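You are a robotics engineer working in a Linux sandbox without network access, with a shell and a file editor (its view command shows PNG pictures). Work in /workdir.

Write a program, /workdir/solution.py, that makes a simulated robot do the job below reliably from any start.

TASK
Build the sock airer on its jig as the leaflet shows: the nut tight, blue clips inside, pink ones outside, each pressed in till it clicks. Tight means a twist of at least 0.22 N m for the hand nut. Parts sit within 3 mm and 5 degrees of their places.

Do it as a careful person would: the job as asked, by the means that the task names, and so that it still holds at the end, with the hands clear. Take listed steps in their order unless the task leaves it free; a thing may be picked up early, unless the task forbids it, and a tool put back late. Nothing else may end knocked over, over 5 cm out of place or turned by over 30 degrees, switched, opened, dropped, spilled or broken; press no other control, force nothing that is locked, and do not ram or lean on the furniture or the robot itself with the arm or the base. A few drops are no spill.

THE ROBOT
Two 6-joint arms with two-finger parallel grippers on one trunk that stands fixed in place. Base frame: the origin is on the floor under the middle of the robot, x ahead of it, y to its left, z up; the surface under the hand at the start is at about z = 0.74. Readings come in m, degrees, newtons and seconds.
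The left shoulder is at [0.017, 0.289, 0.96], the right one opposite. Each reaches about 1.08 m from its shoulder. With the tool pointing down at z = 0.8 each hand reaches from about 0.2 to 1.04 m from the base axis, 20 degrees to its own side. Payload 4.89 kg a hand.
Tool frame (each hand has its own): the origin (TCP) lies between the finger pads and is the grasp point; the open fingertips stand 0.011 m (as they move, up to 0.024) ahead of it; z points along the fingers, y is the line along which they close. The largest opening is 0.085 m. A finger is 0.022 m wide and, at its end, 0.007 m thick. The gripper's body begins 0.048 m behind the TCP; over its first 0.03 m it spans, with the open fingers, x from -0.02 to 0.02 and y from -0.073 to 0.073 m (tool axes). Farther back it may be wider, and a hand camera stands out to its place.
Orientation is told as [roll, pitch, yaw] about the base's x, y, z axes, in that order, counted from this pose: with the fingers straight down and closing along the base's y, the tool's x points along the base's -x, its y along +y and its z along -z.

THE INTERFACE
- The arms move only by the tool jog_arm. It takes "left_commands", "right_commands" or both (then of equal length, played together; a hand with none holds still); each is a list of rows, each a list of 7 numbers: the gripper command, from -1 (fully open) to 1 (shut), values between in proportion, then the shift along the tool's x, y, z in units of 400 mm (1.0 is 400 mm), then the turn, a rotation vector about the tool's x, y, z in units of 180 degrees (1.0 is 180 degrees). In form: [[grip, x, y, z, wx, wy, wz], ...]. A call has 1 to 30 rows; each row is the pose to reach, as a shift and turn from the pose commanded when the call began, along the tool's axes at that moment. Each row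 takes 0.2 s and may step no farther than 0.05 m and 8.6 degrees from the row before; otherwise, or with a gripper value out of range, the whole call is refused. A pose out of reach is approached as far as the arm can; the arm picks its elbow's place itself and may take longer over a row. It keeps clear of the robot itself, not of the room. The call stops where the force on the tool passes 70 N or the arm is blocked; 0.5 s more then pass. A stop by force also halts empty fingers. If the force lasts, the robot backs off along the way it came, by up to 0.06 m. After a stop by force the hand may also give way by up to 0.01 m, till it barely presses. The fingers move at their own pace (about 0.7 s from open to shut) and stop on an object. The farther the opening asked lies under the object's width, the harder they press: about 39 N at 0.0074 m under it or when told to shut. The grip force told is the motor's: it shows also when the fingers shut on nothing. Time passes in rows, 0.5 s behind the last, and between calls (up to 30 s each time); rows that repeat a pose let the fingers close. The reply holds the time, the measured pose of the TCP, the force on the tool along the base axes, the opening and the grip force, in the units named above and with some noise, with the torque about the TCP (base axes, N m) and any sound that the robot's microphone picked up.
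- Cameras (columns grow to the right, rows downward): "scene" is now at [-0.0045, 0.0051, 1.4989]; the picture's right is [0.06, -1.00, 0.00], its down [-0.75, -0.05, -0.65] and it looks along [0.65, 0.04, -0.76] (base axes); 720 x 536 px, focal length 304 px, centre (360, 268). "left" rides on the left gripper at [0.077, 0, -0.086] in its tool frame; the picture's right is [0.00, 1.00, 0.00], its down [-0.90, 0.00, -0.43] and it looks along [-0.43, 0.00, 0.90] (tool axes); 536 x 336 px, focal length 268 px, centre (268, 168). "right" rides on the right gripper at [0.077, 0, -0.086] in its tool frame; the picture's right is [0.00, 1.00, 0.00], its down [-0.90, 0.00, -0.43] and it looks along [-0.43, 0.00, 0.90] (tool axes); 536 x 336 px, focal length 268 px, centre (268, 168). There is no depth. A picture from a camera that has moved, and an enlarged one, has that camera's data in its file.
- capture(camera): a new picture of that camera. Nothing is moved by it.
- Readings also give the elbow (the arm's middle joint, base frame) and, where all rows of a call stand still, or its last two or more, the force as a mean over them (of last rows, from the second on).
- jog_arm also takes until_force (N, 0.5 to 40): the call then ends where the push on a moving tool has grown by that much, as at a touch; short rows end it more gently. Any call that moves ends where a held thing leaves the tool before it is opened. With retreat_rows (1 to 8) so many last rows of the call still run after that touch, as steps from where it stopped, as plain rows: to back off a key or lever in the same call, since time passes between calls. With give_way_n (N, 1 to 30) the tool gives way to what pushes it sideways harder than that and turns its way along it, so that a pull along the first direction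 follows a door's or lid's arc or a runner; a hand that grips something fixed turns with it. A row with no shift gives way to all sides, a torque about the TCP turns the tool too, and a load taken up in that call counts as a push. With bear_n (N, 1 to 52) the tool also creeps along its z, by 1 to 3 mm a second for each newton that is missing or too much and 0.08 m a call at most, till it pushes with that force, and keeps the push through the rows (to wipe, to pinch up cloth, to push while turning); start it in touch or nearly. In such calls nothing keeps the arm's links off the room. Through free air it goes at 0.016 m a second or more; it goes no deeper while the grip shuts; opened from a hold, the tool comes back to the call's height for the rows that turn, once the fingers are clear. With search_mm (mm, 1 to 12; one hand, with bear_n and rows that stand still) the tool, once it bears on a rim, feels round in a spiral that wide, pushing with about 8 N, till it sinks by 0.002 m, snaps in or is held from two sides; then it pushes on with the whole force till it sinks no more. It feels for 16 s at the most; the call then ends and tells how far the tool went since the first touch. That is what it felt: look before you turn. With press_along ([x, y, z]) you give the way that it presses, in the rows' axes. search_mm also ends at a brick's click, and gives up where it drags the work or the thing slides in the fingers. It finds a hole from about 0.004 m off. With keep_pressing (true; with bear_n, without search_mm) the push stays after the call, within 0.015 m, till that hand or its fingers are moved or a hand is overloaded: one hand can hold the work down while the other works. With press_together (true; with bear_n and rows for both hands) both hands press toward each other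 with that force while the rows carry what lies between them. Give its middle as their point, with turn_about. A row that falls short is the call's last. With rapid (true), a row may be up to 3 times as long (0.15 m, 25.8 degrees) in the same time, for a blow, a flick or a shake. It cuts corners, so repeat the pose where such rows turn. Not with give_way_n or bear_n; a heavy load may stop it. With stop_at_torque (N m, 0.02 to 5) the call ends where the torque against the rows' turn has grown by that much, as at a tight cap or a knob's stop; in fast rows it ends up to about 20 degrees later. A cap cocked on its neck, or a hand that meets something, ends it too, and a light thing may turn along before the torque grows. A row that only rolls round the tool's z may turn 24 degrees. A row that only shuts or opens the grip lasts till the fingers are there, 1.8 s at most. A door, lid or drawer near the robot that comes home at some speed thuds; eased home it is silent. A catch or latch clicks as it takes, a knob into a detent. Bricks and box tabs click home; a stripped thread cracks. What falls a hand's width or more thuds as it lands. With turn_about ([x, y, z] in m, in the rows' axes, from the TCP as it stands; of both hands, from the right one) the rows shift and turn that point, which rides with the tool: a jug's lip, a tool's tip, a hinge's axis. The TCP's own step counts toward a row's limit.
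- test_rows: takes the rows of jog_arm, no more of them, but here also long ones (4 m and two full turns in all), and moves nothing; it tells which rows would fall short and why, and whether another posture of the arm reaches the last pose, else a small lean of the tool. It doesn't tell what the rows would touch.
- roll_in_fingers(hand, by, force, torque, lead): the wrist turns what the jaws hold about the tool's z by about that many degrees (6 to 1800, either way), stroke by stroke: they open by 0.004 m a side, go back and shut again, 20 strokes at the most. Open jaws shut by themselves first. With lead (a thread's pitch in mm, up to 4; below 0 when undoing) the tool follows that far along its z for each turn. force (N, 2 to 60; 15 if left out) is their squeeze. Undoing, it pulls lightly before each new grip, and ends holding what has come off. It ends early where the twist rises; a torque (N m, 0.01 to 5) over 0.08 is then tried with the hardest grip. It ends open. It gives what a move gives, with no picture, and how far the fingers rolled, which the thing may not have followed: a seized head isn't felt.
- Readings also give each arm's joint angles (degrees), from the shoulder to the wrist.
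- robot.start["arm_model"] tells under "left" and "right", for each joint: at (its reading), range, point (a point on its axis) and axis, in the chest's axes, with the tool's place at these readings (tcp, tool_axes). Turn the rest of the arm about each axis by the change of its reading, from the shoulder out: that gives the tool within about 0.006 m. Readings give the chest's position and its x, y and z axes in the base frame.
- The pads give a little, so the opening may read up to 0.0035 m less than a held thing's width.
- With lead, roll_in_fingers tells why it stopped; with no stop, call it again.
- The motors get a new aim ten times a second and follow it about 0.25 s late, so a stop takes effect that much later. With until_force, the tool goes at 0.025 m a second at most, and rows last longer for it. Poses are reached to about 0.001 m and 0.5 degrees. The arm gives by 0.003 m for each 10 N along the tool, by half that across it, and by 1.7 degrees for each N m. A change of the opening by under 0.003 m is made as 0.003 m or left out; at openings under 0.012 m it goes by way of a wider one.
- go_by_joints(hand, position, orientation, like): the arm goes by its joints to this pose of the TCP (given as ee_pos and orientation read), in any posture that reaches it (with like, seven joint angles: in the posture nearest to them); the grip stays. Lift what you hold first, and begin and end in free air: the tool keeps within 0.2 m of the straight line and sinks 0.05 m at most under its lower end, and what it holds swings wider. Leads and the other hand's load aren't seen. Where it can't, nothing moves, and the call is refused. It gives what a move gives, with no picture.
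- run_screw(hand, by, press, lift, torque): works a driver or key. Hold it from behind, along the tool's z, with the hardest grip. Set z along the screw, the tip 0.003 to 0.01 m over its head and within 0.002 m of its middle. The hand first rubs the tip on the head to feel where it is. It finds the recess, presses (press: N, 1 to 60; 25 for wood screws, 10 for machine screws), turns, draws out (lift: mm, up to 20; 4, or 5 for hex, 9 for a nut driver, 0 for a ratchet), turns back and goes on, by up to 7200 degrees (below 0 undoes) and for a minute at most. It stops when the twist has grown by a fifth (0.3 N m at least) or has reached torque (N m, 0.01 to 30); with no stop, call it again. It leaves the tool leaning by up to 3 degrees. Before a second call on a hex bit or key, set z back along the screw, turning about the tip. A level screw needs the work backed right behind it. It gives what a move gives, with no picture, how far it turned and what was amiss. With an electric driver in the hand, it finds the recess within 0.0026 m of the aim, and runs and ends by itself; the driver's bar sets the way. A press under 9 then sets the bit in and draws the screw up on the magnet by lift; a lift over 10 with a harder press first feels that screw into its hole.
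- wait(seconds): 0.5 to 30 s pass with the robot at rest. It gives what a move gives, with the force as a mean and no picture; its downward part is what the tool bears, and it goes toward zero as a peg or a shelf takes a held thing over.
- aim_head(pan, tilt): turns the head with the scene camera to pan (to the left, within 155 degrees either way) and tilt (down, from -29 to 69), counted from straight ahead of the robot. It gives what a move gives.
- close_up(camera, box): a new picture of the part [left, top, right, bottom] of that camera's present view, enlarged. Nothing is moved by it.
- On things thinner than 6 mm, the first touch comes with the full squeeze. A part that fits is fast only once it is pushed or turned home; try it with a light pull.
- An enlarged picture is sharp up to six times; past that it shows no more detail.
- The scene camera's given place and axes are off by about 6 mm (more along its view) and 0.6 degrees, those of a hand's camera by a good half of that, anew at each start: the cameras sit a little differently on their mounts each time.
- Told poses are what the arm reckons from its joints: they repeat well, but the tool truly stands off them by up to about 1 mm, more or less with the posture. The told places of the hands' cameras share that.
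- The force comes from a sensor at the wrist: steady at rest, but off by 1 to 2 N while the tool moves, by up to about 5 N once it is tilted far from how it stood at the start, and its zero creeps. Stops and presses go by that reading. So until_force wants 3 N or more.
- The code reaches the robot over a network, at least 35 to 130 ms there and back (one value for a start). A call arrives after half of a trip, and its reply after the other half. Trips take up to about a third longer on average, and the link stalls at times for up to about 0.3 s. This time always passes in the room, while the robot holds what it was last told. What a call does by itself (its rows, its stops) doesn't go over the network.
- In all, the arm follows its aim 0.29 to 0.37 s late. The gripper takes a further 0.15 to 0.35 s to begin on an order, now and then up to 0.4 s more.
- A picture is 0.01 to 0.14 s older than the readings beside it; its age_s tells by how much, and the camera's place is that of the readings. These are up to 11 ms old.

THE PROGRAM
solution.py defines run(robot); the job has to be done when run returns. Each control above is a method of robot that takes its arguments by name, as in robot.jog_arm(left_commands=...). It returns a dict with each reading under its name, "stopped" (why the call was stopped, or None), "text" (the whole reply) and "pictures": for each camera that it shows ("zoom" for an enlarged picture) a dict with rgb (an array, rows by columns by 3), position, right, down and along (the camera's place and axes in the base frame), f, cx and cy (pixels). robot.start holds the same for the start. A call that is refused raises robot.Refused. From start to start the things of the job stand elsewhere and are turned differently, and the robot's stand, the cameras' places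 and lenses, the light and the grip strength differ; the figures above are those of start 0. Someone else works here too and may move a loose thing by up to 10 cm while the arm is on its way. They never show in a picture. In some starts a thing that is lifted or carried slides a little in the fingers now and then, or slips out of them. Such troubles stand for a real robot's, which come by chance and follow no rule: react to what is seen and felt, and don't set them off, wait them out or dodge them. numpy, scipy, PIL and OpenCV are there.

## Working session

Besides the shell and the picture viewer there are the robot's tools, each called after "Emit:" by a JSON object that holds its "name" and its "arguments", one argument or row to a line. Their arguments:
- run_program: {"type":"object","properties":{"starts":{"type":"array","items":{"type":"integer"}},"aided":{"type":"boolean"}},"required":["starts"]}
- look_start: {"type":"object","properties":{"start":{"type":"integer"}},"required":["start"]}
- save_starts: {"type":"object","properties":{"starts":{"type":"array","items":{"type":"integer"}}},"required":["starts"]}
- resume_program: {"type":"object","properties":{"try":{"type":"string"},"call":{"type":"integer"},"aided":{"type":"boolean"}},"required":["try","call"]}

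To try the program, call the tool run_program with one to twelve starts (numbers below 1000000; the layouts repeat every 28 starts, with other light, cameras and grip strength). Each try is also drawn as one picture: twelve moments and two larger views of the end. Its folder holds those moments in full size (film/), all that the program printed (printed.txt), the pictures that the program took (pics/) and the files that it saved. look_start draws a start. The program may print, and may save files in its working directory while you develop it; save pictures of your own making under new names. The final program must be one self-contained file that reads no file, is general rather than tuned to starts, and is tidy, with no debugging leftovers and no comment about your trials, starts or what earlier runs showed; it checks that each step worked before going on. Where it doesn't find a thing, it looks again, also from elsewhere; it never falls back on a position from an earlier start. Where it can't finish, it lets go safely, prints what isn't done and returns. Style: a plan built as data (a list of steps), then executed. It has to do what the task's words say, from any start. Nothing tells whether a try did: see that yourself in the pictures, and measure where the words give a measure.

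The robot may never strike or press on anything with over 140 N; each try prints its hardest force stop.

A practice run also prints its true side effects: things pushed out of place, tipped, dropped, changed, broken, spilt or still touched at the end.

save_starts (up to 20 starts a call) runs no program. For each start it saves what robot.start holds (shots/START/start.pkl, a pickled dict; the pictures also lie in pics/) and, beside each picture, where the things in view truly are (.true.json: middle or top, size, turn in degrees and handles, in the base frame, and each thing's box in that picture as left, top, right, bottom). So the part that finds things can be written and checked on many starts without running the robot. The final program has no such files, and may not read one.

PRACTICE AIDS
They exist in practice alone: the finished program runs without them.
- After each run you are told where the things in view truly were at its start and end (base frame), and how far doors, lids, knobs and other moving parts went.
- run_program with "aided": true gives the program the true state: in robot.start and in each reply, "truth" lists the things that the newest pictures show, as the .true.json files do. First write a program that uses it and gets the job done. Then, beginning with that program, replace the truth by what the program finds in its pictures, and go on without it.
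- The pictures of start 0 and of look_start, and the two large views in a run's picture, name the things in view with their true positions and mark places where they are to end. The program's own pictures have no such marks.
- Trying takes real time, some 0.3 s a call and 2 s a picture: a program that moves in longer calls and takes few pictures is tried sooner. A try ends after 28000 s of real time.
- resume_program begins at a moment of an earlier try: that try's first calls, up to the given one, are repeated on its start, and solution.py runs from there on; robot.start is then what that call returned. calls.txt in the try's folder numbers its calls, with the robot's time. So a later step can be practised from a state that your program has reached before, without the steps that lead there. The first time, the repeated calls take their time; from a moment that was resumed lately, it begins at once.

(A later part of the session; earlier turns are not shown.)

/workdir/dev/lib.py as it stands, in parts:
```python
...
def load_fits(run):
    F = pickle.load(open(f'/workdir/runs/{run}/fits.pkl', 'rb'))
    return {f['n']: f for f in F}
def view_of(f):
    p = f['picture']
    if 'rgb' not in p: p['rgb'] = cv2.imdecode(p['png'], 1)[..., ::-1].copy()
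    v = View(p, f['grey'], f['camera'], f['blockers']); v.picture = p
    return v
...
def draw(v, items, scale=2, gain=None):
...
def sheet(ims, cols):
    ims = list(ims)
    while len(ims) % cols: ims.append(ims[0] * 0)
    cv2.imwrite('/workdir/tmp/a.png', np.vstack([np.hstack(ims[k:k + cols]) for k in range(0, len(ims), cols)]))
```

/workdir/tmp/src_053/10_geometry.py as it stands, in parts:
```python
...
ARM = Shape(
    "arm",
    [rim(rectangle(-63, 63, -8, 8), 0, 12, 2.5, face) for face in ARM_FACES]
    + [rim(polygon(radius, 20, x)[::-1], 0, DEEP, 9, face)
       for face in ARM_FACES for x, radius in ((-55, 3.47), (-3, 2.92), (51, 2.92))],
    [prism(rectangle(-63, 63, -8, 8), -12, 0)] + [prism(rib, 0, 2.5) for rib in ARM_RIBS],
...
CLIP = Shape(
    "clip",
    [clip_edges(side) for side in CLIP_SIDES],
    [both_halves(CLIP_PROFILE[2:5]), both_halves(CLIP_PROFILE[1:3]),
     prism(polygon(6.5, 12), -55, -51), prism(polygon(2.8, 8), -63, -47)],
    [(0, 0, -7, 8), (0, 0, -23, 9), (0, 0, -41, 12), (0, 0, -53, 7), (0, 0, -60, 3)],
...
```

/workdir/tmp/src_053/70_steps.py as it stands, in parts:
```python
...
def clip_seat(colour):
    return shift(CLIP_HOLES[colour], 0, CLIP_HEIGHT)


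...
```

Emit:
{"name": "run_program", "arguments": {
  "starts": [90,96,201,209,216,198,203,204,205,206,207,210],
  "aided": true
}}

```text
start 90: the program ran to its end; ended at 1223 s after 564 calls; force stops 0; side effects: none; picture: runs/053_start90/film.png
truly, at the start (base frame, m): airer arm middle [0.555, 0.156, 0.747], turned -141.0 degrees; airer arm middle [0.739, 0.062, 0.747], turned 100.0 degrees; airer arm middle [0.664, 0.122, 0.747], turned 94.0 degrees; airer arm middle [0.596, 0.237, 0.747], turned 3.0 degrees; airer arm middle [0.616, 0.347, 0.747], turned -96.0 degrees; airer arm middle [0.548, 0.424, 0.747], turned 70.0 degrees; sock clip middle [0.731, -0.453, 0.778], turned -10.0 degrees; sock clip middle [0.679, -0.444, 0.778], turned -10.0 degrees; sock clip middle [0.636, -0.39, 0.778], turned -10.0 degrees; sock clip middle [0.739, -0.408, 0.778], turned -10.0 degrees; sock clip middle [0.652, -0.299, 0.778], turned -10.0 degrees; sock clip middle [0.644, -0.344, 0.778], turned -10.0 degrees; sock clip middle [0.704, -0.308, 0.778], turned -10.0 degrees; sock clip middle [0.687, -0.399, 0.778], turned -10.0 degrees; sock clip middle [0.747, -0.362, 0.778], turned -10.0 degrees; sock clip middle [0.695, -0.353, 0.778], turned -10.0 degrees
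truly, at the end (base frame, m): airer arm middle [0.555, -0.14, 0.825], turned -150.0 degrees; airer arm middle [0.625, -0.181, 0.825], turned -89.0 degrees; airer arm middle [0.695, -0.141, 0.825], turned -30.0 degrees; airer arm middle [0.696, -0.06, 0.825], turned 30.0 degrees; airer arm middle [0.626, -0.019, 0.825], turned 90.0 degrees; airer arm middle [0.555, -0.058, 0.825], turned 150.0 degrees; sock clip middle [0.625, -0.178, 0.854], turned 91.0 degrees; sock clip middle [0.557, -0.138, 0.854], turned 30.0 degrees; sock clip middle [0.626, -0.022, 0.854], turned 91.0 degrees; sock clip middle [0.558, -0.06, 0.854], turned -30.0 degrees; sock clip middle [0.693, -0.139, 0.854], turned -30.0 degrees; sock clip middle [0.693, -0.062, 0.854], turned 31.0 degrees; sock clip middle [0.74, -0.167, 0.854], turned -30.0 degrees; sock clip middle [0.511, -0.165, 0.854], turned 30.0 degrees; sock clip middle [0.511, -0.033, 0.854], turned -31.0 degrees; sock clip middle [0.626, 0.032, 0.854], turned 90.0 degrees
The airer is built.

start 96: the program ran to its end; ended at 1186 s after 505 calls; force stops 0; side effects: none; picture: runs/053_start96/film.png
truly, at the start (base frame, m): airer arm middle [0.612, 0.179, 0.747], turned 143.0 degrees; airer arm middle [0.78, 0.449, 0.747], turned -33.0 degrees; airer arm middle [0.625, 0.273, 0.747], turned 22.0 degrees; airer arm middle [0.653, 0.36, 0.747], turned 168.0 degrees; airer arm middle [0.884, 0.334, 0.747], turned 62.0 degrees; airer arm middle [0.772, 0.186, 0.747], turned -81.0 degrees; sock clip middle [0.776, -0.335, 0.778], turned 3.0 degrees; sock clip middle [0.724, -0.338, 0.778], turned 3.0 degrees; sock clip middle [0.669, -0.294, 0.778], turned 3.0 degrees; sock clip middle [0.773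, -0.289, 0.778], turned 3.0 degrees; sock clip middle [0.664, -0.203, 0.778], turned 3.0 degrees; sock clip middle [0.667, -0.248, 0.778], turned 3.0 degrees; sock clip middle [0.716, -0.2, 0.778], turned 3.0 degrees; sock clip middle [0.721, -0.292, 0.778], turned 3.0 degrees; sock clip middle [0.771, -0.243, 0.778], turned 3.0 degrees; sock clip middle [0.719, -0.246, 0.778], turned 3.0 degrees
truly, at the end (base frame, m): airer arm middle [0.776, 0.081, 0.825], turned 90.0 degrees; airer arm middle [0.845, -0.041, 0.825], turned -30.0 degrees; airer arm middle [0.705, 0.041, 0.825], turned 150.0 degrees; airer arm middle [0.704, -0.04, 0.825], turned -150.0 degrees; airer arm middle [0.774, -0.081, 0.825], turned -90.0 degrees; airer arm middle [0.845, 0.04, 0.825], turned 30.0 degrees; sock clip middle [0.774, -0.078, 0.854], turned 90.0 degrees; sock clip middle [0.842, -0.039, 0.854], turned -30.0 degrees; sock clip middle [0.707, -0.039, 0.854], turned 30.0 degrees; sock clip middle [0.708, 0.039, 0.854], turned -30.0 degrees; sock clip middle [0.843, 0.039, 0.854], turned 30.0 degrees; sock clip middle [0.776, 0.078, 0.854], turned 90.0 degrees; sock clip middle [0.776, 0.132, 0.854], turned 90.0 degrees; sock clip middle [0.774, -0.132, 0.854], turned 90.0 degrees; sock clip middle [0.66, -0.065, 0.854], turned 30.0 degrees; sock clip middle [0.661, 0.066, 0.854], turned -30.0 degrees
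The airer is built.

start 201: the program ran to its end; ended at 1235 s after 516 calls; force stops 0; side effects: none; picture: runs/053_start201/film.png
truly, at the start (base frame, m): airer arm middle [0.829, 0.167, 0.747], turned -4.0 degrees; airer arm middle [0.847, 0.313, 0.747], turned -80.0 degrees; airer arm middle [0.779, 0.274, 0.747], turned -87.0 degrees; airer arm middle [0.587, 0.338, 0.747], turned 18.0 degrees; airer arm middle [0.651, 0.202, 0.747], turned -144.0 degrees; airer arm middle [0.688, 0.443, 0.747], turned -67.0 degrees; sock clip middle [0.694, -0.308, 0.778], turned -37.0 degrees; sock clip middle [0.653, -0.277, 0.778], turned -37.0 degrees; sock clip middle [0.638, -0.209, 0.778], turned -37.0 degrees; sock clip middle [0.722, -0.271, 0.778], turned -37.0 degrees; sock clip middle [0.693, -0.135, 0.778], turned -37.0 degrees; sock clip middle [0.666, -0.172, 0.778], turned -37.0 degrees; sock clip middle [0.735, -0.166, 0.778], turned -37.0 degrees; sock clip middle [0.68, -0.24, 0.778], turned -37.0 degrees; sock clip middle [0.749, -0.234, 0.778], turned -37.0 degrees; sock clip middle [0.708, -0.203, 0.778], turned -37.0 degrees
truly, at the end (base frame, m): airer arm middle [0.775, -0.081, 0.825], turned -90.0 degrees; airer arm middle [0.706, 0.041, 0.825], turned 150.0 degrees; airer arm middle [0.846, 0.04, 0.825], turned 30.0 degrees; airer arm middle [0.845, -0.041, 0.825], turned -31.0 degrees; airer arm middle [0.775, 0.081, 0.825], turned 90.0 degrees; airer arm middle [0.705, -0.041, 0.825], turned -150.0 degrees; sock clip middle [0.707, -0.039, 0.854], turned 30.0 degrees; sock clip middle [0.708, 0.039, 0.854], turned -30.0 degrees; sock clip middle [0.843, 0.039, 0.854], turned 31.0 degrees; sock clip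 middle [0.775, 0.078, 0.854], turned -90.0 degrees; sock clip middle [0.775, -0.078, 0.854], turned -91.0 degrees; sock clip middle [0.842, -0.04, 0.854], turned -31.0 degrees; sock clip middle [0.775, 0.132, 0.854], turned -90.0 degrees; sock clip middle [0.661, -0.066, 0.854], turned 30.0 degrees; sock clip middle [0.775, -0.132, 0.854], turned -91.0 degrees; sock clip middle [0.661, 0.066, 0.854], turned -30.0 degrees
The airer is built.

start 209: the program ran to its end; ended at 1209 s after 491 calls; force stops 0; side effects: none; picture: runs/053_start209/film.png
truly, at the start (base frame, m): airer arm middle [0.523, 0.228, 0.747], turned 114.0 degrees; airer arm middle [0.665, 0.302, 0.747], turned 6.0 degrees; airer arm middle [0.697, 0.405, 0.747], turned 147.0 degrees; airer arm middle [0.804, 0.347, 0.747], turned -71.0 degrees; airer arm middle [0.752, 0.489, 0.747], turned 3.0 degrees; airer arm middle [0.488, 0.521, 0.747], turned 9.0 degrees; sock clip middle [0.652, -0.271, 0.778], turned -33.0 degrees; sock clip middle [0.609, -0.242, 0.778], turned -33.0 degrees; sock clip middle [0.59, -0.176, 0.778], turned -33.0 degrees; sock clip middle [0.677, -0.232, 0.778], turned -33.0 degrees; sock clip middle [0.639, -0.099, 0.779], turned -33.0 degrees; sock clip middle [0.614, -0.137, 0.778], turned -33.0 degrees; sock clip middle [0.683, -0.126, 0.778], turned -33.0 degrees; sock clip middle [0.633, -0.204, 0.778], turned -33.0 degrees; sock clip middle [0.702, -0.193, 0.778], turned -33.0 degrees; sock clip middle [0.658, -0.165, 0.778], turned -33.0 degrees
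truly, at the end (base frame, m): airer arm middle [0.745, 0.009, 0.825], turned -30.0 degrees; airer arm middle [0.746, 0.09, 0.825], turned 30.0 degrees; airer arm middle [0.605, 0.091, 0.825], turned 150.0 degrees; airer arm middle [0.675, 0.131, 0.825], turned 90.0 degrees; airer arm middle [0.604, 0.01, 0.825], turned -150.0 degrees; airer arm middle [0.675, -0.031, 0.825], turned -90.0 degrees; sock clip middle [0.675, -0.028, 0.854], turned -90.0 degrees; sock clip middle [0.607, 0.011, 0.854], turned 30.0 degrees; sock clip middle [0.675, 0.128, 0.854], turned -90.0 degrees; sock clip middle [0.608, 0.089, 0.854], turned -30.0 degrees; sock clip middle [0.742, 0.011, 0.854], turned -30.0 degrees; sock clip middle [0.743, 0.089, 0.854], turned 30.0 degrees; sock clip middle [0.79, 0.115, 0.854], turned 30.0 degrees; sock clip middle [0.56, -0.016, 0.854], turned 30.0 degrees; sock clip middle [0.675, -0.082, 0.854], turned -90.0 degrees; sock clip middle [0.561, 0.116, 0.854], turned -30.0 degrees
The airer is built.

start 216: the program ran to its end; ended at 1032 s after 418 calls; force stops 0; side effects: none; picture: runs/053_start216/film.png
truly, at the start (base frame, m): airer arm middle [0.472, 0.208, 0.747], turned -81.0 degrees; airer arm middle [0.618, 0.28, 0.747], turned -33.0 degrees; airer arm middle [0.772, 0.344, 0.747], turned 1.0 degrees; airer arm middle [0.766, 0.445, 0.747], turned 84.0 degrees; airer arm middle [0.709, 0.608, 0.747], turned -4.0 degrees; airer arm middle [0.574, 0.497, 0.747], turned -14.0 degrees; sock clip middle [0.833, -0.189, 0.778], turned -16.0 degrees; sock clip middle [0.783, -0.175, 0.778], turned -16.0 degrees; sock clip middle [0.746, -0.116, 0.778], turned -16.0 degrees; sock clip middle [0.846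, -0.145, 0.778], turned -16.0 degrees; sock clip middle [0.771, -0.028, 0.778], turned -16.0 degrees; sock clip middle [0.758, -0.072, 0.778], turned -16.0 degrees; sock clip middle [0.821, -0.042, 0.778], turned -16.0 degrees; sock clip middle [0.796, -0.13, 0.778], turned -16.0 degrees; sock clip middle [0.858, -0.1, 0.778], turned -16.0 degrees; sock clip middle [0.808, -0.086, 0.778], turned -16.0 degrees
truly, at the end (base frame, m): airer arm middle [0.605, 0.14, 0.825], turned 150.0 degrees; airer arm middle [0.746, 0.14, 0.825], turned 31.0 degrees; airer arm middle [0.675, 0.181, 0.825], turned 91.0 degrees; airer arm middle [0.605, 0.06, 0.825], turned -150.0 degrees; airer arm middle [0.745, 0.059, 0.825], turned -30.0 degrees; airer arm middle [0.674, 0.019, 0.825], turned -90.0 degrees; sock clip middle [0.674, 0.022, 0.854], turned 90.0 degrees; sock clip middle [0.608, 0.139, 0.854], turned -29.0 degrees; sock clip middle [0.675, 0.178, 0.854], turned 91.0 degrees; sock clip middle [0.607, 0.061, 0.854], turned 31.0 degrees; sock clip middle [0.742, 0.06, 0.854], turned -30.0 degrees; sock clip middle [0.743, 0.139, 0.854], turned 31.0 degrees; sock clip middle [0.79, 0.166, 0.854], turned 30.0 degrees; sock clip middle [0.561, 0.034, 0.854], turned 30.0 degrees; sock clip middle [0.789, 0.034, 0.854], turned -30.0 degrees; sock clip middle [0.675, 0.232, 0.854], turned 90.0 degrees
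The airer is built.

start 198: the program ran to its end; ended at 1058 s after 429 calls; force stops 0; side effects: none; picture: runs/053_start198/film.png
truly, at the start (base frame, m): airer arm middle [0.782, 0.242, 0.747], turned -33.0 degrees; airer arm middle [0.818, 0.489, 0.747], turned 16.0 degrees; airer arm middle [0.644, 0.389, 0.747], turned -83.0 degrees; airer arm middle [0.785, 0.346, 0.747], turned -25.0 degrees; airer arm middle [0.762, 0.438, 0.747], turned 2.0 degrees; airer arm middle [0.578, 0.133, 0.747], turned -119.0 degrees; sock clip middle [0.956, -0.239, 0.778], turned 17.0 degrees; sock clip middle [0.906, -0.254, 0.778], turned 17.0 degrees; sock clip middle [0.843, -0.225, 0.778], turned 17.0 degrees; sock clip middle [0.943, -0.195, 0.778], turned 17.0 degrees; sock clip middle [0.817, -0.137, 0.778], turned 17.0 degrees; sock clip middle [0.83, -0.181, 0.778], turned 17.0 degrees; sock clip middle [0.866, -0.122, 0.778], turned 17.0 degrees; sock clip middle [0.893, -0.21, 0.778], turned 17.0 degrees; sock clip middle [0.93, -0.151, 0.778], turned 17.0 degrees; sock clip middle [0.88, -0.166, 0.778], turned 17.0 degrees
truly, at the end (base frame, m): airer arm middle [0.845, 0.009, 0.825], turned -30.0 degrees; airer arm middle [0.775, -0.031, 0.825], turned -90.0 degrees; airer arm middle [0.706, 0.091, 0.825], turned 150.0 degrees; airer arm middle [0.846, 0.09, 0.825], turned 30.0 degrees; airer arm middle [0.705, 0.009, 0.825], turned -150.0 degrees; airer arm middle [0.776, 0.131, 0.825], turned 90.0 degrees; sock clip middle [0.775, -0.028, 0.854], turned 90.0 degrees; sock clip middle [0.708, 0.011, 0.854], turned 30.0 degrees; sock clip middle [0.843, 0.01, 0.854], turned -30.0 degrees; sock clip middle [0.708,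 0.089, 0.854], turned -30.0 degrees; sock clip middle [0.843, 0.089, 0.854], turned 31.0 degrees; sock clip middle [0.776, 0.128, 0.854], turned 90.0 degrees; sock clip middle [0.889, -0.017, 0.854], turned -30.0 degrees; sock clip middle [0.661, -0.016, 0.854], turned 31.0 degrees; sock clip middle [0.776, 0.182, 0.854], turned 91.0 degrees; sock clip middle [0.662, 0.117, 0.854], turned -30.0 degrees
The airer is built.

start 203: the program ran to its end; ended at 1112 s after 498 calls; force stops 0; side effects: none; picture: runs/053_start203/film.png
truly, at the start (base frame, m): airer arm middle [0.688, 0.349, 0.747], turned -12.0 degrees; airer arm middle [0.877, 0.137, 0.747], turned 40.0 degrees; airer arm middle [0.764, 0.231, 0.747], turned 8.0 degrees; airer arm middle [0.91, 0.28, 0.747], turned 28.0 degrees; airer arm middle [0.675, 0.086, 0.747], turned 57.0 degrees; airer arm middle [0.789, 0.419, 0.747], turned 78.0 degrees; sock clip middle [0.807, -0.415, 0.778], turned -13.0 degrees; sock clip middle [0.756, -0.404, 0.778], turned -13.0 degrees; sock clip middle [0.716, -0.347, 0.778], turned -13.0 degrees; sock clip middle [0.817, -0.37, 0.778], turned -13.0 degrees; sock clip middle [0.736, -0.258, 0.778], turned -13.0 degrees; sock clip middle [0.726, -0.302, 0.778], turned -13.0 degrees; sock clip middle [0.787, -0.269, 0.778], turned -13.0 degrees; sock clip middle [0.767, -0.359, 0.778], turned -13.0 degrees; sock clip middle [0.827, -0.325, 0.778], turned -13.0 degrees; sock clip middle [0.777, -0.314, 0.778], turned -13.0 degrees
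truly, at the end (base frame, m): airer arm middle [0.755, -0.01, 0.825], turned 151.0 degrees; airer arm middle [0.825, 0.031, 0.825], turned 90.0 degrees; airer arm middle [0.895, -0.091, 0.825], turned -29.0 degrees; airer arm middle [0.755, -0.09, 0.825], turned -149.0 degrees; airer arm middle [0.824, -0.131, 0.825], turned -90.0 degrees; airer arm middle [0.895, -0.009, 0.825], turned 31.0 degrees; sock clip middle [0.824, -0.128, 0.854], turned 90.0 degrees; sock clip middle [0.757, -0.089, 0.854], turned 31.0 degrees; sock clip middle [0.825, 0.028, 0.854], turned 91.0 degrees; sock clip middle [0.758, -0.011, 0.854], turned -29.0 degrees; sock clip middle [0.892, -0.089, 0.854], turned -29.0 degrees; sock clip middle [0.893, -0.011, 0.854], turned 31.0 degrees; sock clip middle [0.939, -0.116, 0.854], turned -30.0 degrees; sock clip middle [0.711, -0.116, 0.854], turned 31.0 degrees; sock clip middle [0.711, 0.015, 0.854], turned -29.0 degrees; sock clip middle [0.939, 0.017, 0.854], turned -149.0 degrees
The airer is built.

start 204: the program ran to its end; ended at 1044 s after 432 calls; force stops 0; side effects: none; picture: runs/053_start204/film.png
truly, at the start (base frame, m): airer arm middle [0.816, -0.023, 0.747], turned 7.0 degrees; airer arm middle [0.472, 0.124, 0.747], turned 1.0 degrees; airer arm middle [0.657, 0.177, 0.747], turned -14.0 degrees; airer arm middle [0.794, 0.089, 0.747], turned 0.0 degrees; airer arm middle [0.538, 0.268, 0.747], turned -11.0 degrees; airer arm middle [0.533, 0.404, 0.747], turned -150.0 degrees; sock clip middle [0.681, -0.45, 0.778], turned -2.0 degrees; sock clip middle [0.629, -0.448, 0.778], turned -2.0 degrees; sock clip middle [0.579, -0.4, 0.778], turned -2.0 degrees; sock clip middle [0.683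, -0.404, 0.778], turned -2.0 degrees; sock clip middle [0.582, -0.308, 0.778], turned -2.0 degrees; sock clip middle [0.581, -0.354, 0.778], turned -2.0 degrees; sock clip middle [0.634, -0.31, 0.778], turned -2.0 degrees; sock clip middle [0.631, -0.402, 0.778], turned -2.0 degrees; sock clip middle [0.685, -0.359, 0.778], turned -2.0 degrees; sock clip middle [0.633, -0.356, 0.778], turned -2.0 degrees
truly, at the end (base frame, m): airer arm middle [0.696, -0.06, 0.825], turned 30.0 degrees; airer arm middle [0.556, -0.059, 0.825], turned 149.0 degrees; airer arm middle [0.625, -0.019, 0.825], turned 91.0 degrees; airer arm middle [0.555, -0.14, 0.825], turned -150.0 degrees; airer arm middle [0.625, -0.181, 0.825], turned -90.0 degrees; airer arm middle [0.695, -0.141, 0.825], turned -30.0 degrees; sock clip middle [0.692, -0.14, 0.854], turned -31.0 degrees; sock clip middle [0.625, -0.178, 0.854], turned 90.0 degrees; sock clip middle [0.558, -0.06, 0.854], turned -30.0 degrees; sock clip middle [0.557, -0.139, 0.854], turned 30.0 degrees; sock clip middle [0.693, -0.061, 0.854], turned 30.0 degrees; sock clip middle [0.625, -0.022, 0.854], turned 91.0 degrees; sock clip middle [0.625, 0.032, 0.854], turned 91.0 degrees; sock clip middle [0.625, -0.232, 0.854], turned 90.0 degrees; sock clip middle [0.51, -0.165, 0.854], turned 30.0 degrees; sock clip middle [0.512, -0.033, 0.854], turned -31.0 degrees
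The airer is built.

start 205: the program ran to its end; ended at 1474 s after 605 calls; force stops 0; side effects: none; picture: runs/053_start205/film.png
truly, at the start (base frame, m): airer arm middle [0.575, 0.164, 0.747], turned 171.0 degrees; airer arm middle [0.787, 0.206, 0.747], turned 147.0 degrees; airer arm middle [0.815, 0.277, 0.747], turned 2.0 degrees; airer arm middle [0.959, -0.037, 0.747], turned -32.0 degrees; airer arm middle [0.723, 0.373, 0.747], turned 153.0 degrees; airer arm middle [0.841, 0.394, 0.747], turned -114.0 degrees; sock clip middle [0.795, -0.349, 0.778], turned -15.0 degrees; sock clip middle [0.744, -0.336, 0.778], turned -15.0 degrees; sock clip middle [0.706, -0.278, 0.778], turned -15.0 degrees; sock clip middle [0.806, -0.305, 0.778], turned -15.0 degrees; sock clip middle [0.729, -0.189, 0.778], turned -15.0 degrees; sock clip middle [0.717, -0.234, 0.778], turned -15.0 degrees; sock clip middle [0.779, -0.203, 0.778], turned -15.0 degrees; sock clip middle [0.756, -0.292, 0.778], turned -15.0 degrees; sock clip middle [0.818, -0.26, 0.778], turned -15.0 degrees; sock clip middle [0.767, -0.247, 0.778], turned -15.0 degrees
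truly, at the end (base frame, m): airer arm middle [0.845, -0.042, 0.825], turned -31.0 degrees; airer arm middle [0.846, 0.04, 0.825], turned 29.0 degrees; airer arm middle [0.775, 0.081, 0.825], turned 90.0 degrees; airer arm middle [0.774, -0.081, 0.825], turned -91.0 degrees; airer arm middle [0.705, 0.041, 0.825], turned 150.0 degrees; airer arm middle [0.704, -0.04, 0.825], turned -150.0 degrees; sock clip middle [0.774, -0.078, 0.854], turned 89.0 degrees; sock clip middle [0.707, -0.039, 0.854], turned 31.0 degrees; sock clip middle [0.775, 0.078, 0.854], turned 91.0 degrees; sock clip middle [0.708, 0.04, 0.854], turned -30.0 degrees; sock clip middle [0.842, -0.04, 0.854], turned -30.0 degrees; sock clip middle [0.843, 0.038, 0.854], turned 29.0 degrees; sock clip middle [0.89, 0.065, 0.854], turned 29.0 degrees; sock clip middle [0.66, -0.066, 0.854], turned 31.0 degrees; sock clip middle [0.775, 0.132, 0.854], turned 91.0 degrees; sock clip middle [0.661, 0.067, 0.854], turned -30.0 degrees
The airer is built.

start 206: the program ran to its end; ended at 1128 s after 433 calls; force stops 0; side effects: none; picture: runs/053_start206/film.png
truly, at the start (base frame, m): airer arm middle [0.663, 0.172, 0.747], turned 127.0 degrees; airer arm middle [0.756, 0.203, 0.747], turned 86.0 degrees; airer arm middle [0.507, 0.132, 0.747], turned 90.0 degrees; airer arm middle [0.544, 0.383, 0.747], turned -77.0 degrees; airer arm middle [0.605, 0.27, 0.747], turned 14.0 degrees; airer arm middle [0.679, 0.404, 0.747], turned -71.0 degrees; sock clip middle [0.695, -0.382, 0.778], turned 16.0 degrees; sock clip middle [0.645, -0.396, 0.778], turned 16.0 degrees; sock clip middle [0.582, -0.366, 0.778], turned 16.0 degrees; sock clip middle [0.683, -0.338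, 0.778], turned 16.0 degrees; sock clip middle [0.557, -0.278, 0.778], turned 16.0 degrees; sock clip middle [0.57, -0.322, 0.778], turned 16.0 degrees; sock clip middle [0.607, -0.264, 0.778], turned 16.0 degrees; sock clip middle [0.633, -0.352, 0.778], turned 16.0 degrees; sock clip middle [0.67, -0.294, 0.778], turned 16.0 degrees; sock clip middle [0.62, -0.308, 0.778], turned 16.0 degrees
truly, at the end (base frame, m): airer arm middle [0.695, -0.141, 0.825], turned -29.0 degrees; airer arm middle [0.626, -0.019, 0.825], turned 90.0 degrees; airer arm middle [0.696, -0.06, 0.825], turned 30.0 degrees; airer arm middle [0.555, -0.14, 0.825], turned -150.0 degrees; airer arm middle [0.555, -0.059, 0.825], turned 150.0 degrees; airer arm middle [0.625, -0.181, 0.825], turned -90.0 degrees; sock clip middle [0.625, -0.178, 0.854], turned 90.0 degrees; sock clip middle [0.558, -0.138, 0.854], turned 30.0 degrees; sock clip middle [0.558, -0.06, 0.854], turned -30.0 degrees; sock clip middle [0.693, -0.061, 0.854], turned 30.0 degrees; sock clip middle [0.693, -0.139, 0.854], turned -29.0 degrees; sock clip middle [0.626, -0.022, 0.854], turned 90.0 degrees; sock clip middle [0.511, -0.165, 0.854], turned 30.0 degrees; sock clip middle [0.625, 0.032, 0.854], turned 90.0 degrees; sock clip middle [0.74, -0.166, 0.854], turned -29.0 degrees; sock clip middle [0.74, -0.034, 0.854], turned 30.0 degrees
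The airer is built.

start 207: the program ran to its end; ended at 1346 s after 538 calls; force stops 0; side effects: none; picture: runs/053_start207/film.png
truly, at the start (base frame, m): airer arm middle [0.777, 0.109, 0.747], turned -14.0 degrees; airer arm middle [0.584, 0.169, 0.747], turned -159.0 degrees; airer arm middle [0.522, 0.03, 0.747], turned -176.0 degrees; airer arm middle [0.729, 0.189, 0.747], turned -151.0 degrees; airer arm middle [0.69, 0.356, 0.747], turned 85.0 degrees; airer arm middle [0.562, 0.339, 0.747], turned 84.0 degrees; sock clip middle [0.719, -0.455, 0.778], turned -34.0 degrees; sock clip middle [0.676, -0.426, 0.778], turned -34.0 degrees; sock clip middle [0.659, -0.358, 0.778], turned -34.0 degrees; sock clip middle [0.745, -0.417, 0.778], turned -34.0 degrees; sock clip middle [0.711, -0.283, 0.778], turned -34.0 degrees; sock clip middle [0.685, -0.321, 0.778], turned -34.0 degrees; sock clip middle [0.754, -0.312, 0.778], turned -34.0 degrees; sock clip middle [0.702, -0.388, 0.778], turned -34.0 degrees; sock clip middle [0.771, -0.379, 0.778], turned -34.0 degrees; sock clip middle [0.728, -0.35, 0.778], turned -34.0 degrees
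truly, at the end (base frame, m): airer arm middle [0.795, -0.091, 0.825], turned -30.0 degrees; airer arm middle [0.725, 0.031, 0.825], turned 90.0 degrees; airer arm middle [0.795, -0.01, 0.825], turned 30.0 degrees; airer arm middle [0.655, -0.091, 0.825], turned -149.0 degrees; airer arm middle [0.725, -0.131, 0.825], turned -89.0 degrees; airer arm middle [0.655, -0.009, 0.825], turned 151.0 degrees; sock clip middle [0.792, -0.089, 0.854], turned -30.0 degrees; sock clip middle [0.657, -0.089, 0.854], turned 31.0 degrees; sock clip middle [0.657, -0.011, 0.854], turned -29.0 degrees; sock clip middle [0.725, -0.128, 0.854], turned -89.0 degrees; sock clip middle [0.793, -0.012, 0.854], turned 29.0 degrees; sock clip middle [0.725, 0.028, 0.854], turned -90.0 degrees; sock clip middle [0.84, 0.015, 0.854], turned 30.0 degrees; sock clip middle [0.839, -0.116, 0.854], turned -30.0 degrees; sock clip middle [0.726, -0.182, 0.854], turned -90.0 degrees; sock clip middle [0.61, 0.016, 0.854], turned -29.0 degrees
fit arm 1: the green arm did not come up
The airer is built.

start 210: the program ran to its end; ended at 1218 s after 575 calls; force stops 0; side effects: none; picture: runs/053_start210/film.png
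truly, at the start (base frame, m): airer arm middle [0.744, 0.197, 0.747], turned -91.0 degrees; airer arm middle [0.692, 0.197, 0.747], turned -104.0 degrees; airer arm middle [0.787, 0.524, 0.747], turned 23.0 degrees; airer arm middle [0.768, 0.324, 0.747], turned 21.0 degrees; airer arm middle [0.617, 0.437, 0.747], turned -86.0 degrees; airer arm middle [0.574, 0.318, 0.747], turned -17.0 degrees; sock clip middle [0.891, -0.318, 0.778], turned 2.0 degrees; sock clip middle [0.839, -0.32, 0.778], turned 2.0 degrees; sock clip middle [0.785, -0.276, 0.778], turned 2.0 degrees; sock clip middle [0.889, -0.272, 0.778], turned 2.0 degrees; sock clip middle [0.782, -0.184, 0.778], turned 2.0 degrees; sock clip middle [0.784, -0.23, 0.778], turned 2.0 degrees; sock clip middle [0.834, -0.182, 0.778], turned 2.0 degrees; sock clip middle [0.837, -0.274, 0.778], turned 2.0 degrees; sock clip middle [0.888, -0.226, 0.778], turned 2.0 degrees; sock clip middle [0.836, -0.228, 0.778], turned 2.0 degrees
truly, at the end (base frame, m): airer arm middle [0.795, 0.041, 0.825], turned 31.0 degrees; airer arm middle [0.725, 0.081, 0.825], turned 91.0 degrees; airer arm middle [0.796, -0.04, 0.825], turned -29.0 degrees; airer arm middle [0.655, -0.04, 0.825], turned -150.0 degrees; airer arm middle [0.725, -0.082, 0.825], turned -90.0 degrees; airer arm middle [0.655, 0.04, 0.825], turned 151.0 degrees; sock clip middle [0.793, -0.039, 0.854], turned -29.0 degrees; sock clip middle [0.725, -0.079, 0.854], turned 91.0 degrees; sock clip middle [0.658, 0.039, 0.854], turned -29.0 degrees; sock clip middle [0.658, -0.039, 0.854], turned 30.0 degrees; sock clip middle [0.793, 0.039, 0.854], turned 32.0 degrees; sock clip middle [0.725, 0.078, 0.854], turned 91.0 degrees; sock clip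 middle [0.839, 0.067, 0.854], turned 31.0 degrees; sock clip middle [0.611, -0.066, 0.854], turned 30.0 degrees; sock clip middle [0.725, -0.133, 0.854], turned 90.0 degrees; sock clip middle [0.611, 0.065, 0.854], turned -29.0 degrees
fit arm 2: stopped in row 1 (left hand): the held thing left the tool; the commanded pose is now the measured one
check the clips: a blue clip is not seen in its place
check the clips: a blue clip is not seen in its place
check the clips: a blue clip is not seen in its place
check the clips: a blue clip is not seen in its place
The airer is built.
```

```bash
cd /workdir && grep -n -B14 -A8 "did not come up" runs/053_start207/log.txt | cut -c1-260; echo; awk '/CHECKPOINT.*check the clips/{p=1} p' runs/053_start210/log.txt | grep -v TRUTH | cut -c1-200 | head -30; grep FINAL runs/053_start210/log.txt; grep "CHECKPOINT.*check the" runs/053_start210/log.txt
```

```text
96-FIND_POSTS -> [724.9 -49.8 817.4 | 0.00 0.00 43.29]
97-CHECKPOINT 63 fit arm 1
98-CHOOSE_GRASP -> None
99-CHOOSE_GRASP -> cost 8 left green arm at [725.9 189.7 751.4 | -0.00 -0.00 -150.71] tool [732.9 193.6 765.9 | -0.00 -0.00 -150.71] hold [-8.0 0.0 14.5 | 0.00 0.00 0.00] rolls -143 52 spare 0.210 0.062
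100-    t145.3 l 2  [0.3604, 0.6009, 1.0798] [0.0, 0.0, 0.0] F [-0.6, -0.9, 0.6] w 0.0283 0.0 
101-    t149.4 r 16  [0.3585, -0.5993, 1.0811] [-0.1, 0.3, -0.2] F [-0.5, 0.8, 0.6] w 0.0851 0.2 
102-    t155.4 l 25  [0.7322, 0.1922, 0.8009] [-0.1, -0.2, -150.9] F [-0.4, 0.6, 0.1] w 0.0283 0.0 
103-  fit 38 arm green [727.7 188.4 751.4 | -0.00 -0.00 -150.76] seen 1.00 of 178 f 403
104-  fit 39 arm green [727.7 188.4 751.4 | -0.00 -0.00 -150.76] seen 1.00 of 178 f 403
105-  fit 40 arm green [731.7 190.7 751.4 | 0.00 0.00 29.23] seen 0.72 of 166 f 403
106-    settle x1 [0.7342, 0.1925, 0.8003] [0.2, 0.3, -150.8] key err [-0.34  0.18  0.4 ] ang 0.36
107-    t159.9 l 12 {'until_force': 5} [0.7342, 0.1922, 0.7663] [0.2, 0.3, -150.8] F [-0.6, 0.3, 0.3] w 0.0283 0.1 
108-    t161.8 l 2  [0.7341, 0.1921, 0.7664] [0.2, 0.3, -150.8] F [-0.3, 0.2, 0.1] w 0.0161 38.9 
109-    t163.3 l 4 {'until_force': 15} [0.7339, 0.1921, 0.7824] [0.2, 0.3, -150.8] F [0.0, -0.4, -0.3] w 0.0 30.9 stopped in row 4 (left hand): the held thing left the tool; the commanded pose is now the measured one
110:TROUBLE the green arm did not come up
111-CHECKPOINT 73 fit arm 1
112-    t167.7 l 6  [0.7244, 0.19, 0.9792] [0.1, 0.1, -151.3] F [0.0, 0.7, -0.1] w 0.0 31.2 
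113-    t169.9 l 2  [0.7244, 0.19, 0.9791] [0.1, 0.1, -151.3] F [0.1, 0.3, 0.0] w 0.0851 0.2 
114-TAKE_STOCK -> pc6 bc6 yn1 ga5 wb1
115-TAKE_STOCK -> pc6 bc6 yn1 ga5 wb1
116-EXAMINE green [731.04 186.13 747.4 ]
117-    t171.8 l 3  [0.7156, 0.1811, 0.9167] [0.0, -0.1, -151.3] F [-0.4, -0.3, -0.9] w 0.0851 0.1 
118-    t174.0 l 6  [0.6214, 0.1812, 0.8781] [18.8, 30.1, -145.7] F [0.1, 0.5, 1.7] w 0.0851 0.0 

CHECKPOINT 530 check the clips
    t1179.8 l 2  [0.649, -0.0244, 1.1845] [-5.8, -8.4, 42.7] F [0.9, -0.9, -0.1] w 0.0846 0.1 
  fit 208 arm green [795.9 38.7 829.3 | -0.00 -0.00 30.23] seen 0.60 of 30 f 1002
  fit 209 arm green [725.3 81.9 829.3 | -0.00 -0.00 90.72] seen 0.96 of 107 f 1133
  fit 210 arm green [655.3 39.3 829.3 | -0.00 -0.00 150.40] seen 0.98 of 109 f 1474
  fit 211 arm green [656.3 -40.6 829.3 | -0.00 -0.00 -150.03] seen 0.91 of 67 f 896
  fit 212 arm green [724.2 -80.3 829.3 | 0.00 0.00 -90.20] seen 0.98 of 107 f 1132
  fit 213 arm green [795.9 -42.6 829.3 | 0.00 -0.00 -29.52] seen 0.97 of 105 f 1595
SURVEY -> hub -1.88 (x-0.3 y-3.5 a-0.2) (x0.1 y-0.9 a0.3) (x-1.7 y0.7 a-0.0) (x-1.1 y0.6 a-0.4) (x0.0 y-1.6 a-0.6) (x2.4 y-2.4 a0.1)
TROUBLE a blue clip is not seen in its place
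CHECKPOINT 539 check the clips
    t1187.7 l 2  [0.65, -0.0263, 1.1846] [-5.9, -7.8, 46.9] F [0.5, -1.1, 0.5] w 0.0846 0.0 
  fit 214 arm green [795.6 39.3 829.3 | -0.00 -0.00 30.37] seen 0.73 of 63 f 1012
  fit 215 arm green [724.9 81.6 829.3 | -0.00 -0.00 90.69] seen 0.95 of 107 f 1101
  fit 216 arm green [655.0 39.7 829.3 | -0.00 -0.00 150.35] seen 0.98 of 110 f 1480
  fit 217 arm green [656.1 -40.1 829.3 | -0.00 -0.00 -150.09] seen 0.76 of 67 f 883
  fit 218 arm green [723.7 -79.5 829.3 | 0.00 0.00 -90.26] seen 0.98 of 107 f 1079
  fit 219 arm green [795.5 -42.3 829.3 | 0.00 -0.00 -29.58] seen 0.98 of 105 f 1554
SURVEY -> hub -1.96 (x-0.3 y-2.7 a-0.0) (x-0.2 y-0.5 a0.3) (x-1.2 y0.5 a-0.1) (x-1.1 y0.0 a-0.5) (x-0.7 y-2.2 a-0.7) (x1.8 y-2.5 a0.0)
TROUBLE a blue clip is not seen in its place
CHECKPOINT 548 check the clips
    t1196.0 l 2  [0.6508, -0.0276, 1.1856] [-7.0, -7.3, 51.2] F [1.8, -1.1, 0.3] w 0.0846 0.0 
  fit 220 arm green [795.7 39.1 829.3 | -0.00 -0.00 30.30] seen 0.80 of 70 f 1030
  fit 221 arm green [724.9 81.3 829.3 | -0.00 -0.00 90.68] seen 0.94 of 104 f 1068
  fit 222 arm green [654.9 39.5 829.3 | -0.00 -0.00 150.35] seen 0.98 of 109 f 1485
  fit 223 arm green [656.2 -40.3 829.3 | -0.00 -0.00 -150.10] seen 0.97 of 64 f 878
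  fit 224 arm green [723.7 -79.2 829.3 | 0.00 0.00 -90.29] seen 0.96 of 106 f 1034
  fit 225 arm green [795.5 -42.6 829.3 | 0.00 -0.00 -29.59] seen 0.98 of 106 f 1527
SURVEY -> hub -1.91 (x-0.3 y-3.0 a-0.1) (x-0.5 y-0.6 a0.3) (x-1.2 y0.7 a-0.1) (x-1.1 y0.3 a-0.5) (x-1.0 y-2.2 a-0.7) (x2.0 y-2.7 a-0.0)
TROUBLE a blue clip is not seen in its place
FINAL arm0(81 -0.9 8 y1 t0) arm1(80 -0.9 8 y1 t0) arm2(80 0.3 8 y1 t0) arm3(81 -0.1 8 y-0 t0) arm4(83 -0.3 8 y-0 t0) arm5(82 -0.2 8 y1 t0) clip0(78 -1.6 37 y2 t0) clip1(77 -0.9 37 y1 t0) clip2(77 -0.3 37 y1 t0) clip3(78 0.5 37 y-0 t0) clip4(80 -0.3 37 y1 t0) clip5(79 -0.8 37 y1 t0) clip0(132 -0.7 37 y1 t0) clip2(131 0.3 37 y1 t0) clip3(132 0.0 37 y-0 t0) clip4(134 -0.7 37 y-0 t0)
CHECKPOINT 530 check the clips
CHECKPOINT 539 check the clips
CHECKPOINT 548 check the clips
CHECKPOINT 557 check the clips
CHECKPOINT 566 check the clips
```

```bash
cd /workdir && grep -E "^(SURVEY|SKEWS|MOUNT)" runs/053_start210/log.txt | cut -c1-170; for s in 90 96 201 209 216 198 203 204 205 206 207; do echo $s $(grep -c ^SKEWS runs/053_start$s/log.txt) $(grep ^SURVEY runs/053_start$s/log.txt | tail -1 | cut -c10-); grep FINAL runs/053_start$s/log.txt | sed 's/ 8 y[-0-9]* t0//g; s/ 37 y[-0-9]* t0//g'; done
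```

```text
MOUNT jig [724.6 -1.4 818.7 | 0.00 0.00 29.57] err [0.1 2.4 0.6 | -0.08 -0.02 -0.14] 7
MOUNT jig [724.7 -1.5 818.0 | 0.00 0.00 29.55] err [0.1 1.8 1.3 | -0.16 -0.02 -0.11] 7
MOUNT jig [724.7 0.8 816.9 | 0.00 0.00 30.43] err [1.4 -2.0 1.1 | -0.24 0.03 0.08] 7
MOUNT jig [724.7 0.8 817.3 | 0.00 0.00 30.41] err [1.4 -1.7 0.7 | -0.20 0.03 0.08] 7
SURVEY -> hub -0.20 (x-1.6 y1.0 a1.5) (x-2.3 y4.0 a1.8) (x-0.7 y6.9 a2.5) (x2.3 y5.2 a1.9) (x3.2 y3.4 a2.3) (x1.3 y0.6 a1.7)
SURVEY -> hub -0.58 (x0.5 y0.8 a1.3) (x0.1 y3.2 a1.8) (x-0.6 y5.8 a2.2) (x-0.7 y4.4 a1.6) (x0.4 y2.9 a2.1) (x1.3 y0.0 a1.3)
SKEWS -> [3.27 3.43 4.26 3.37 4.14 2.99]
SURVEY -> hub -1.79 (x0.5 y-3.2 a-0.1) (x0.1 y-0.2 a0.2) (x-0.5 y3.1 a0.8) (x-1.1 y1.9 a0.3) (x0.4 y0.2 a0.8) (x1.3 y-3.5 a-0.1)
SKEWS -> [0.88 1.3  2.38 1.68 2.62 1.08]
SURVEY -> hub -2.09 (x0.1 y-2.7 a-0.0) (x0.1 y-0.1 a0.2) (x-0.5 y2.2 a0.7) (x-1.1 y0.9 a0.2) (x0.7 y-2.6 a-0.6) (x1.3 y-2.6 a-0.0)
SKEWS -> [ 0.01  0.89  1.78  0.9  -0.93  0.41]
SURVEY -> hub -1.90 (x-0.3 y-3.0 a-0.1) (x0.1 y-0.5 a0.3) (x-0.5 y0.9 a-0.0) (x-1.1 y1.8 a0.3) (x0.7 y-2.0 a-0.6) (x1.3 y-2.5 a0.1)
SKEWS -> [ 0.87  1.4   0.77  1.66 -0.16  1.31]
SURVEY -> hub -1.90 (x-0.3 y-3.1 a-0.1) (x0.1 y-0.6 a0.3) (x-1.3 y0.8 a-0.0) (x-1.1 y0.5 a-0.4) (x0.7 y-2.0 a-0.7) (x2.0 y-2.6 a0.0)
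SKEWS -> [ 0.76  1.15  0.36  0.01 -0.34  1.24]
SURVEY -> hub -1.88 (x-0.3 y-3.5 a-0.2) (x0.1 y-0.9 a0.3) (x-1.7 y0.7 a-0.0) (x-1.1 y0.6 a-0.4) (x0.0 y-1.6 a-0.6) (x2.4 y-2.4 a0.1)
SURVEY -> hub -1.96 (x-0.3 y-2.7 a-0.0) (x-0.2 y-0.5 a0.3) (x-1.2 y0.5 a-0.1) (x-1.1 y0.0 a-0.5) (x-0.7 y-2.2 a-0.7) (x1.8 y-2.5 a0.0)
SURVEY -> hub -1.91 (x-0.3 y-3.0 a-0.1) (x-0.5 y-0.6 a0.3) (x-1.2 y0.7 a-0.1) (x-1.1 y0.3 a-0.5) (x-1.0 y-2.2 a-0.7) (x2.0 y-2.7 a-0.0)
SURVEY -> hub -1.89 (x-0.3 y-2.9 a0.1) (x-0.8 y-0.6 a0.3) (x-1.5 y0.9 a-0.0) (x-1.1 y0.4 a-0.6) (x-1.1 y-2.0 a-0.7) (x2.1 y-2.7 a0.0)
SURVEY -> hub -1.77 (x-0.3 y-3.4 a-0.1) (x-0.8 y-0.4 a0.2) (x-1.5 y1.3 a-0.1) (x-1.1 y0.6 a-0.5) (x-1.1 y-2.2 a-0.6) (x2.1 y-2.8 a0.1)
90 7 hub -1.38 (x1.0 y1.0 a-0.4) (x2.0 y-0.7 a-0.2) (x1.3 y-2.5 a-0.1) (x-0.5 y-3.5 a-0.4) (x-1.9 y-1.7 a-0.4) (x-0.4 y1.8 a0.6)
FINAL arm0(80 -1.0 7 y-0 t0) arm1(81 -0.1 7 y-0 t0) arm2(82 -0.1 7 y-0 t0) arm3(83 -1.5 7 y-0 t0) arm4(81 -1.8 7 y-0 t0) arm5(80 -1.6 7 y1 t0) clip0(77 -0.3 36 y-0 t0) clip1(77 -0.3 36 y1 t0) clip2(79 -0.0 36 y1 t0) clip3(79 -1.3 36 y-0 t0) clip4(79 -2.5 36 y-0 t0) clip5(77 -1.6 36 y1 t0) clip0(132 -1.3 36 y-0 t0) clip2(133 -0.3 36 y-0 t0) clip3(134 -1.4 36 y-1 t0) clip4(132 -2.4 36 y-0 t0)
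96 5 hub -1.31 (x0.7 y-0.7 a0.5) (x0.1 y-2.0 a-0.2) (x-0.3 y-0.9 a-0.1) (x0.0 y0.1 a-0.2) (x0.9 y-0.3 a-0.4) (x0.5 y-0.0 a0.3)
FINAL arm0(81 -0.4) arm1(81 -1.4) arm2(81 -1.3) arm3(81 -1.5) arm4(81 -1.2) arm5(81 -0.4) clip0(79 -0.2) clip1(78 -1.4) clip2(78 -1.0) clip3(78 -0.9) clip4(78 -1.2) clip5(77 -0.2) clip1(132 -1.6) clip2(132 -1.1) clip3(132 -2.1) clip4(132 -1.4)
201 5 hub -1.27 (x1.5 y-1.4 a-0.6) (x0.5 y-1.3 a0.1) (x-0.1 y-1.3 a0.3) (x-1.5 y-0.5 a0.2) (x-0.1 y1.0 a0.3) (x0.9 y0.6 a-0.0)
FINAL arm0(81 0.6) arm1(81 0.6) arm2(82 1.2) arm3(81 -0.5) arm4(81 0.6) arm5(80 0.4) clip0(77 -0.1) clip1(78 1.2) clip2(79 1.1) clip3(78 0.2) clip4(78 -0.1) clip5(77 0.4) clip2(133 1.7) clip3(132 0.8) clip4(132 0.7) clip5(131 0.9)
209 5 hub -1.26 (x0.9 y-0.7 a0.1) (x0.5 y-0.5 a0.5) (x-0.3 y-0.0 a0.6) (x-0.9 y0.7 a0.5) (x-0.0 y1.4 a0.6) (x-0.1 y0.5 a0.4)
FINAL arm0(82 -0.5) arm1(81 0.2) arm2(81 -0.4) arm3(81 -0.6) arm4(81 0.4) arm5(81 -0.1) clip0(79 0.1) clip1(78 0.2) clip2(77 -0.1) clip3(78 -0.0) clip4(78 0.4) clip5(78 0.1) clip0(132 -0.7) clip2(132 0.2) clip3(132 0.1) clip4(132 0.5)
216 2 hub -1.52 (x2.0 y2.1 a0.6) (x0.3 y0.0 a0.7) (x-1.4 y-1.8 a0.5) (x-1.6 y-1.9 a0.2) (x0.2 y-0.5 a-0.3) (x-0.0 y2.0 a0.3)
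FINAL arm0(82 0.3 7 y1 t0) arm1(82 0.0 7 y1 t0) arm2(81 -0.7 7 y0 t0) arm3(80 -1.3 7 y0 t0) arm4(80 -0.8 7 y0 t0) arm5(81 0.8 7 y0 t0) clip0(79 1.0 36 y1 t0) clip1(79 0.0 36 y1 t0) clip2(78 -1.3 36 y1 t0) clip3(78 -1.2 36 y1 t0) clip4(77 -0.8 36 y0 t0) clip5(77 0.2 36 y0 t0) clip0(133 0.9 36 y0 t0) clip1(133 0.1 36 y0 t0) clip3(131 -0.7 36 y0 t0) clip5(131 1.2 36 y0 t0)
198 2 hub -1.32 (x1.2 y-1.0 a-0.5) (x1.1 y-1.0 a0.2) (x0.7 y-2.2 a-0.2) (x-0.9 y-1.7 a-0.2) (x-1.2 y0.5 a0.2) (x-0.6 y1.0 a0.2)
FINAL arm0(81 -0.8 7 y-0 t0) arm1(82 -1.6 7 y-0 t0) arm2(81 -2.0 7 y-0 t0) arm3(80 -1.9 7 y-0 t0) arm4(81 0.0 7 y-0 t0) arm5(81 -0.2 7 y-0 t0) clip0(79 -1.0 36 y-0 t0) clip1(79 -0.9 36 y1 t0) clip2(78 -2.0 36 y-0 t0) clip3(77 -1.1 36 y-0 t0) clip4(77 -0.2 36 y-0 t0) clip5(78 -0.2 36 y-0 t0) clip0(133 -1.7 36 y-0 t0) clip2(132 -2.4 36 y1 t0) clip3(131 -2.7 36 y-0 t0) clip4(131 -0.7 36 y1 t0)
203 5 hub -1.50 (x0.6 y0.2 a0.5) (x0.6 y-0.2 a0.5) (x-0.2 y-0.5 a0.3) (x-0.7 y0.6 a0.7) (x-0.1 y0.8 a0.5) (x0.3 y-0.8 a-0.2)
FINAL arm0(80 -0.2) arm1(81 1.2) arm2(82 0.2) arm3(81 -0.3) arm4(81 -1.4) arm5(80 -1.6) clip0(77 0.0) clip1(78 0.5) clip2(79 0.2) clip3(78 -0.9) clip4(78 -1.3) clip5(77 -1.6) clip0(131 0.0) clip1(132 1.6) clip3(132 -0.0) clip4(132 -1.0)
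204 2 hub -1.06 (x1.1 y-0.6 a0.1) (x0.1 y0.5 a0.6) (x-0.6 y-1.5 a-0.6) (x-0.7 y-1.0 a-0.4) (x-0.4 y-1.2 a-0.3) (x-0.1 y-1.4 a-0.5)
FINAL arm0(81 -0.9) arm1(81 -0.1) arm2(80 -1.3) arm3(81 -0.8) arm4(81 -0.4) arm5(81 -0.7) clip0(78 -0.2) clip1(78 -0.1) clip2(78 -1.4) clip3(78 -0.7) clip4(78 -0.4) clip5(78 -1.3) clip1(132 -0.2) clip2(132 -2.0) clip3(132 -1.8) clip4(132 -0.5)
205 5 hub -1.20 (x1.2 y-1.6 a-0.5) (x0.8 y-2.5 a-0.9) (x-0.2 y-0.9 a0.2) (x-0.3 y-1.3 a-0.3) (x-0.2 y0.1 a0.1) (x0.3 y-1.2 a-0.8)
FINAL arm0(81 -1.3) arm1(82 -0.5) arm2(82 -0.1) arm3(82 -1.4) arm4(81 -2.0) arm5(80 -1.7) clip0(77 -1.0) clip1(78 -0.7) clip2(79 -0.1) clip3(79 -2.0) clip4(78 -1.4) clip5(77 -1.7) clip1(132 -1.1) clip2(133 -0.3) clip3(133 -2.1) clip4(132 -1.8)
206 2 hub -1.32 (x0.2 y0.6 a0.5) (x2.0 y-0.5 a-0.1) (x0.6 y-0.8 a0.1) (x-0.2 y-1.1 a0.0) (x-1.5 y-0.8 a-0.0) (x-0.0 y0.1 a0.0)
FINAL arm0(82 -0.1) arm1(82 -1.3) arm2(81 -2.0) arm3(81 -1.2) arm4(80 -0.3) arm5(81 0.7) clip0(79 0.7) clip1(79 -0.6) clip2(78 -2.0) clip3(77 -1.9) clip4(76 -0.5) clip5(78 0.7) clip0(133 0.7) clip1(133 -0.8) clip2(132 -1.1) clip4(130 -0.7)
207 2 hub -1.32 (x-0.9 y-0.3 a-0.4) (x0.0 y1.8 a0.5) (x0.3 y1.0 a0.4) (x-0.0 y-0.3 a0.6) (x0.1 y-0.9 a0.7) (x-0.2 y-0.8 a0.4)
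FINAL arm0(81 -1.0) arm1(81 -0.5) arm2(81 -0.8) arm3(81 0.3) arm4(81 -0.3) arm5(81 -1.0) clip0(78 -1.7) clip1(78 -0.5) clip2(78 -0.0) clip3(78 -0.4) clip4(78 -0.3) clip5(78 -0.8) clip0(132 -2.1) clip2(132 -0.2) clip4(132 0.4) clip5(132 -1.0)
```

```bash
cd /workdir && python - <<'E'
import sys; sys.path.insert(0,'dev')
from lib import *
fs=load_fits('053_start210')
sheet([draw(view_of(fs[n]),[(ARM,fs[n]['R'],(0,0,255)),(CLIP,fs[n]['R']@clip_seat('blue'),(0,255,255)),(CLIP,fs[n]['R']@clip_seat('pink'),(0,255,255))],1) for n in range(208,214)],3)
E
```

```text
(no output)
```

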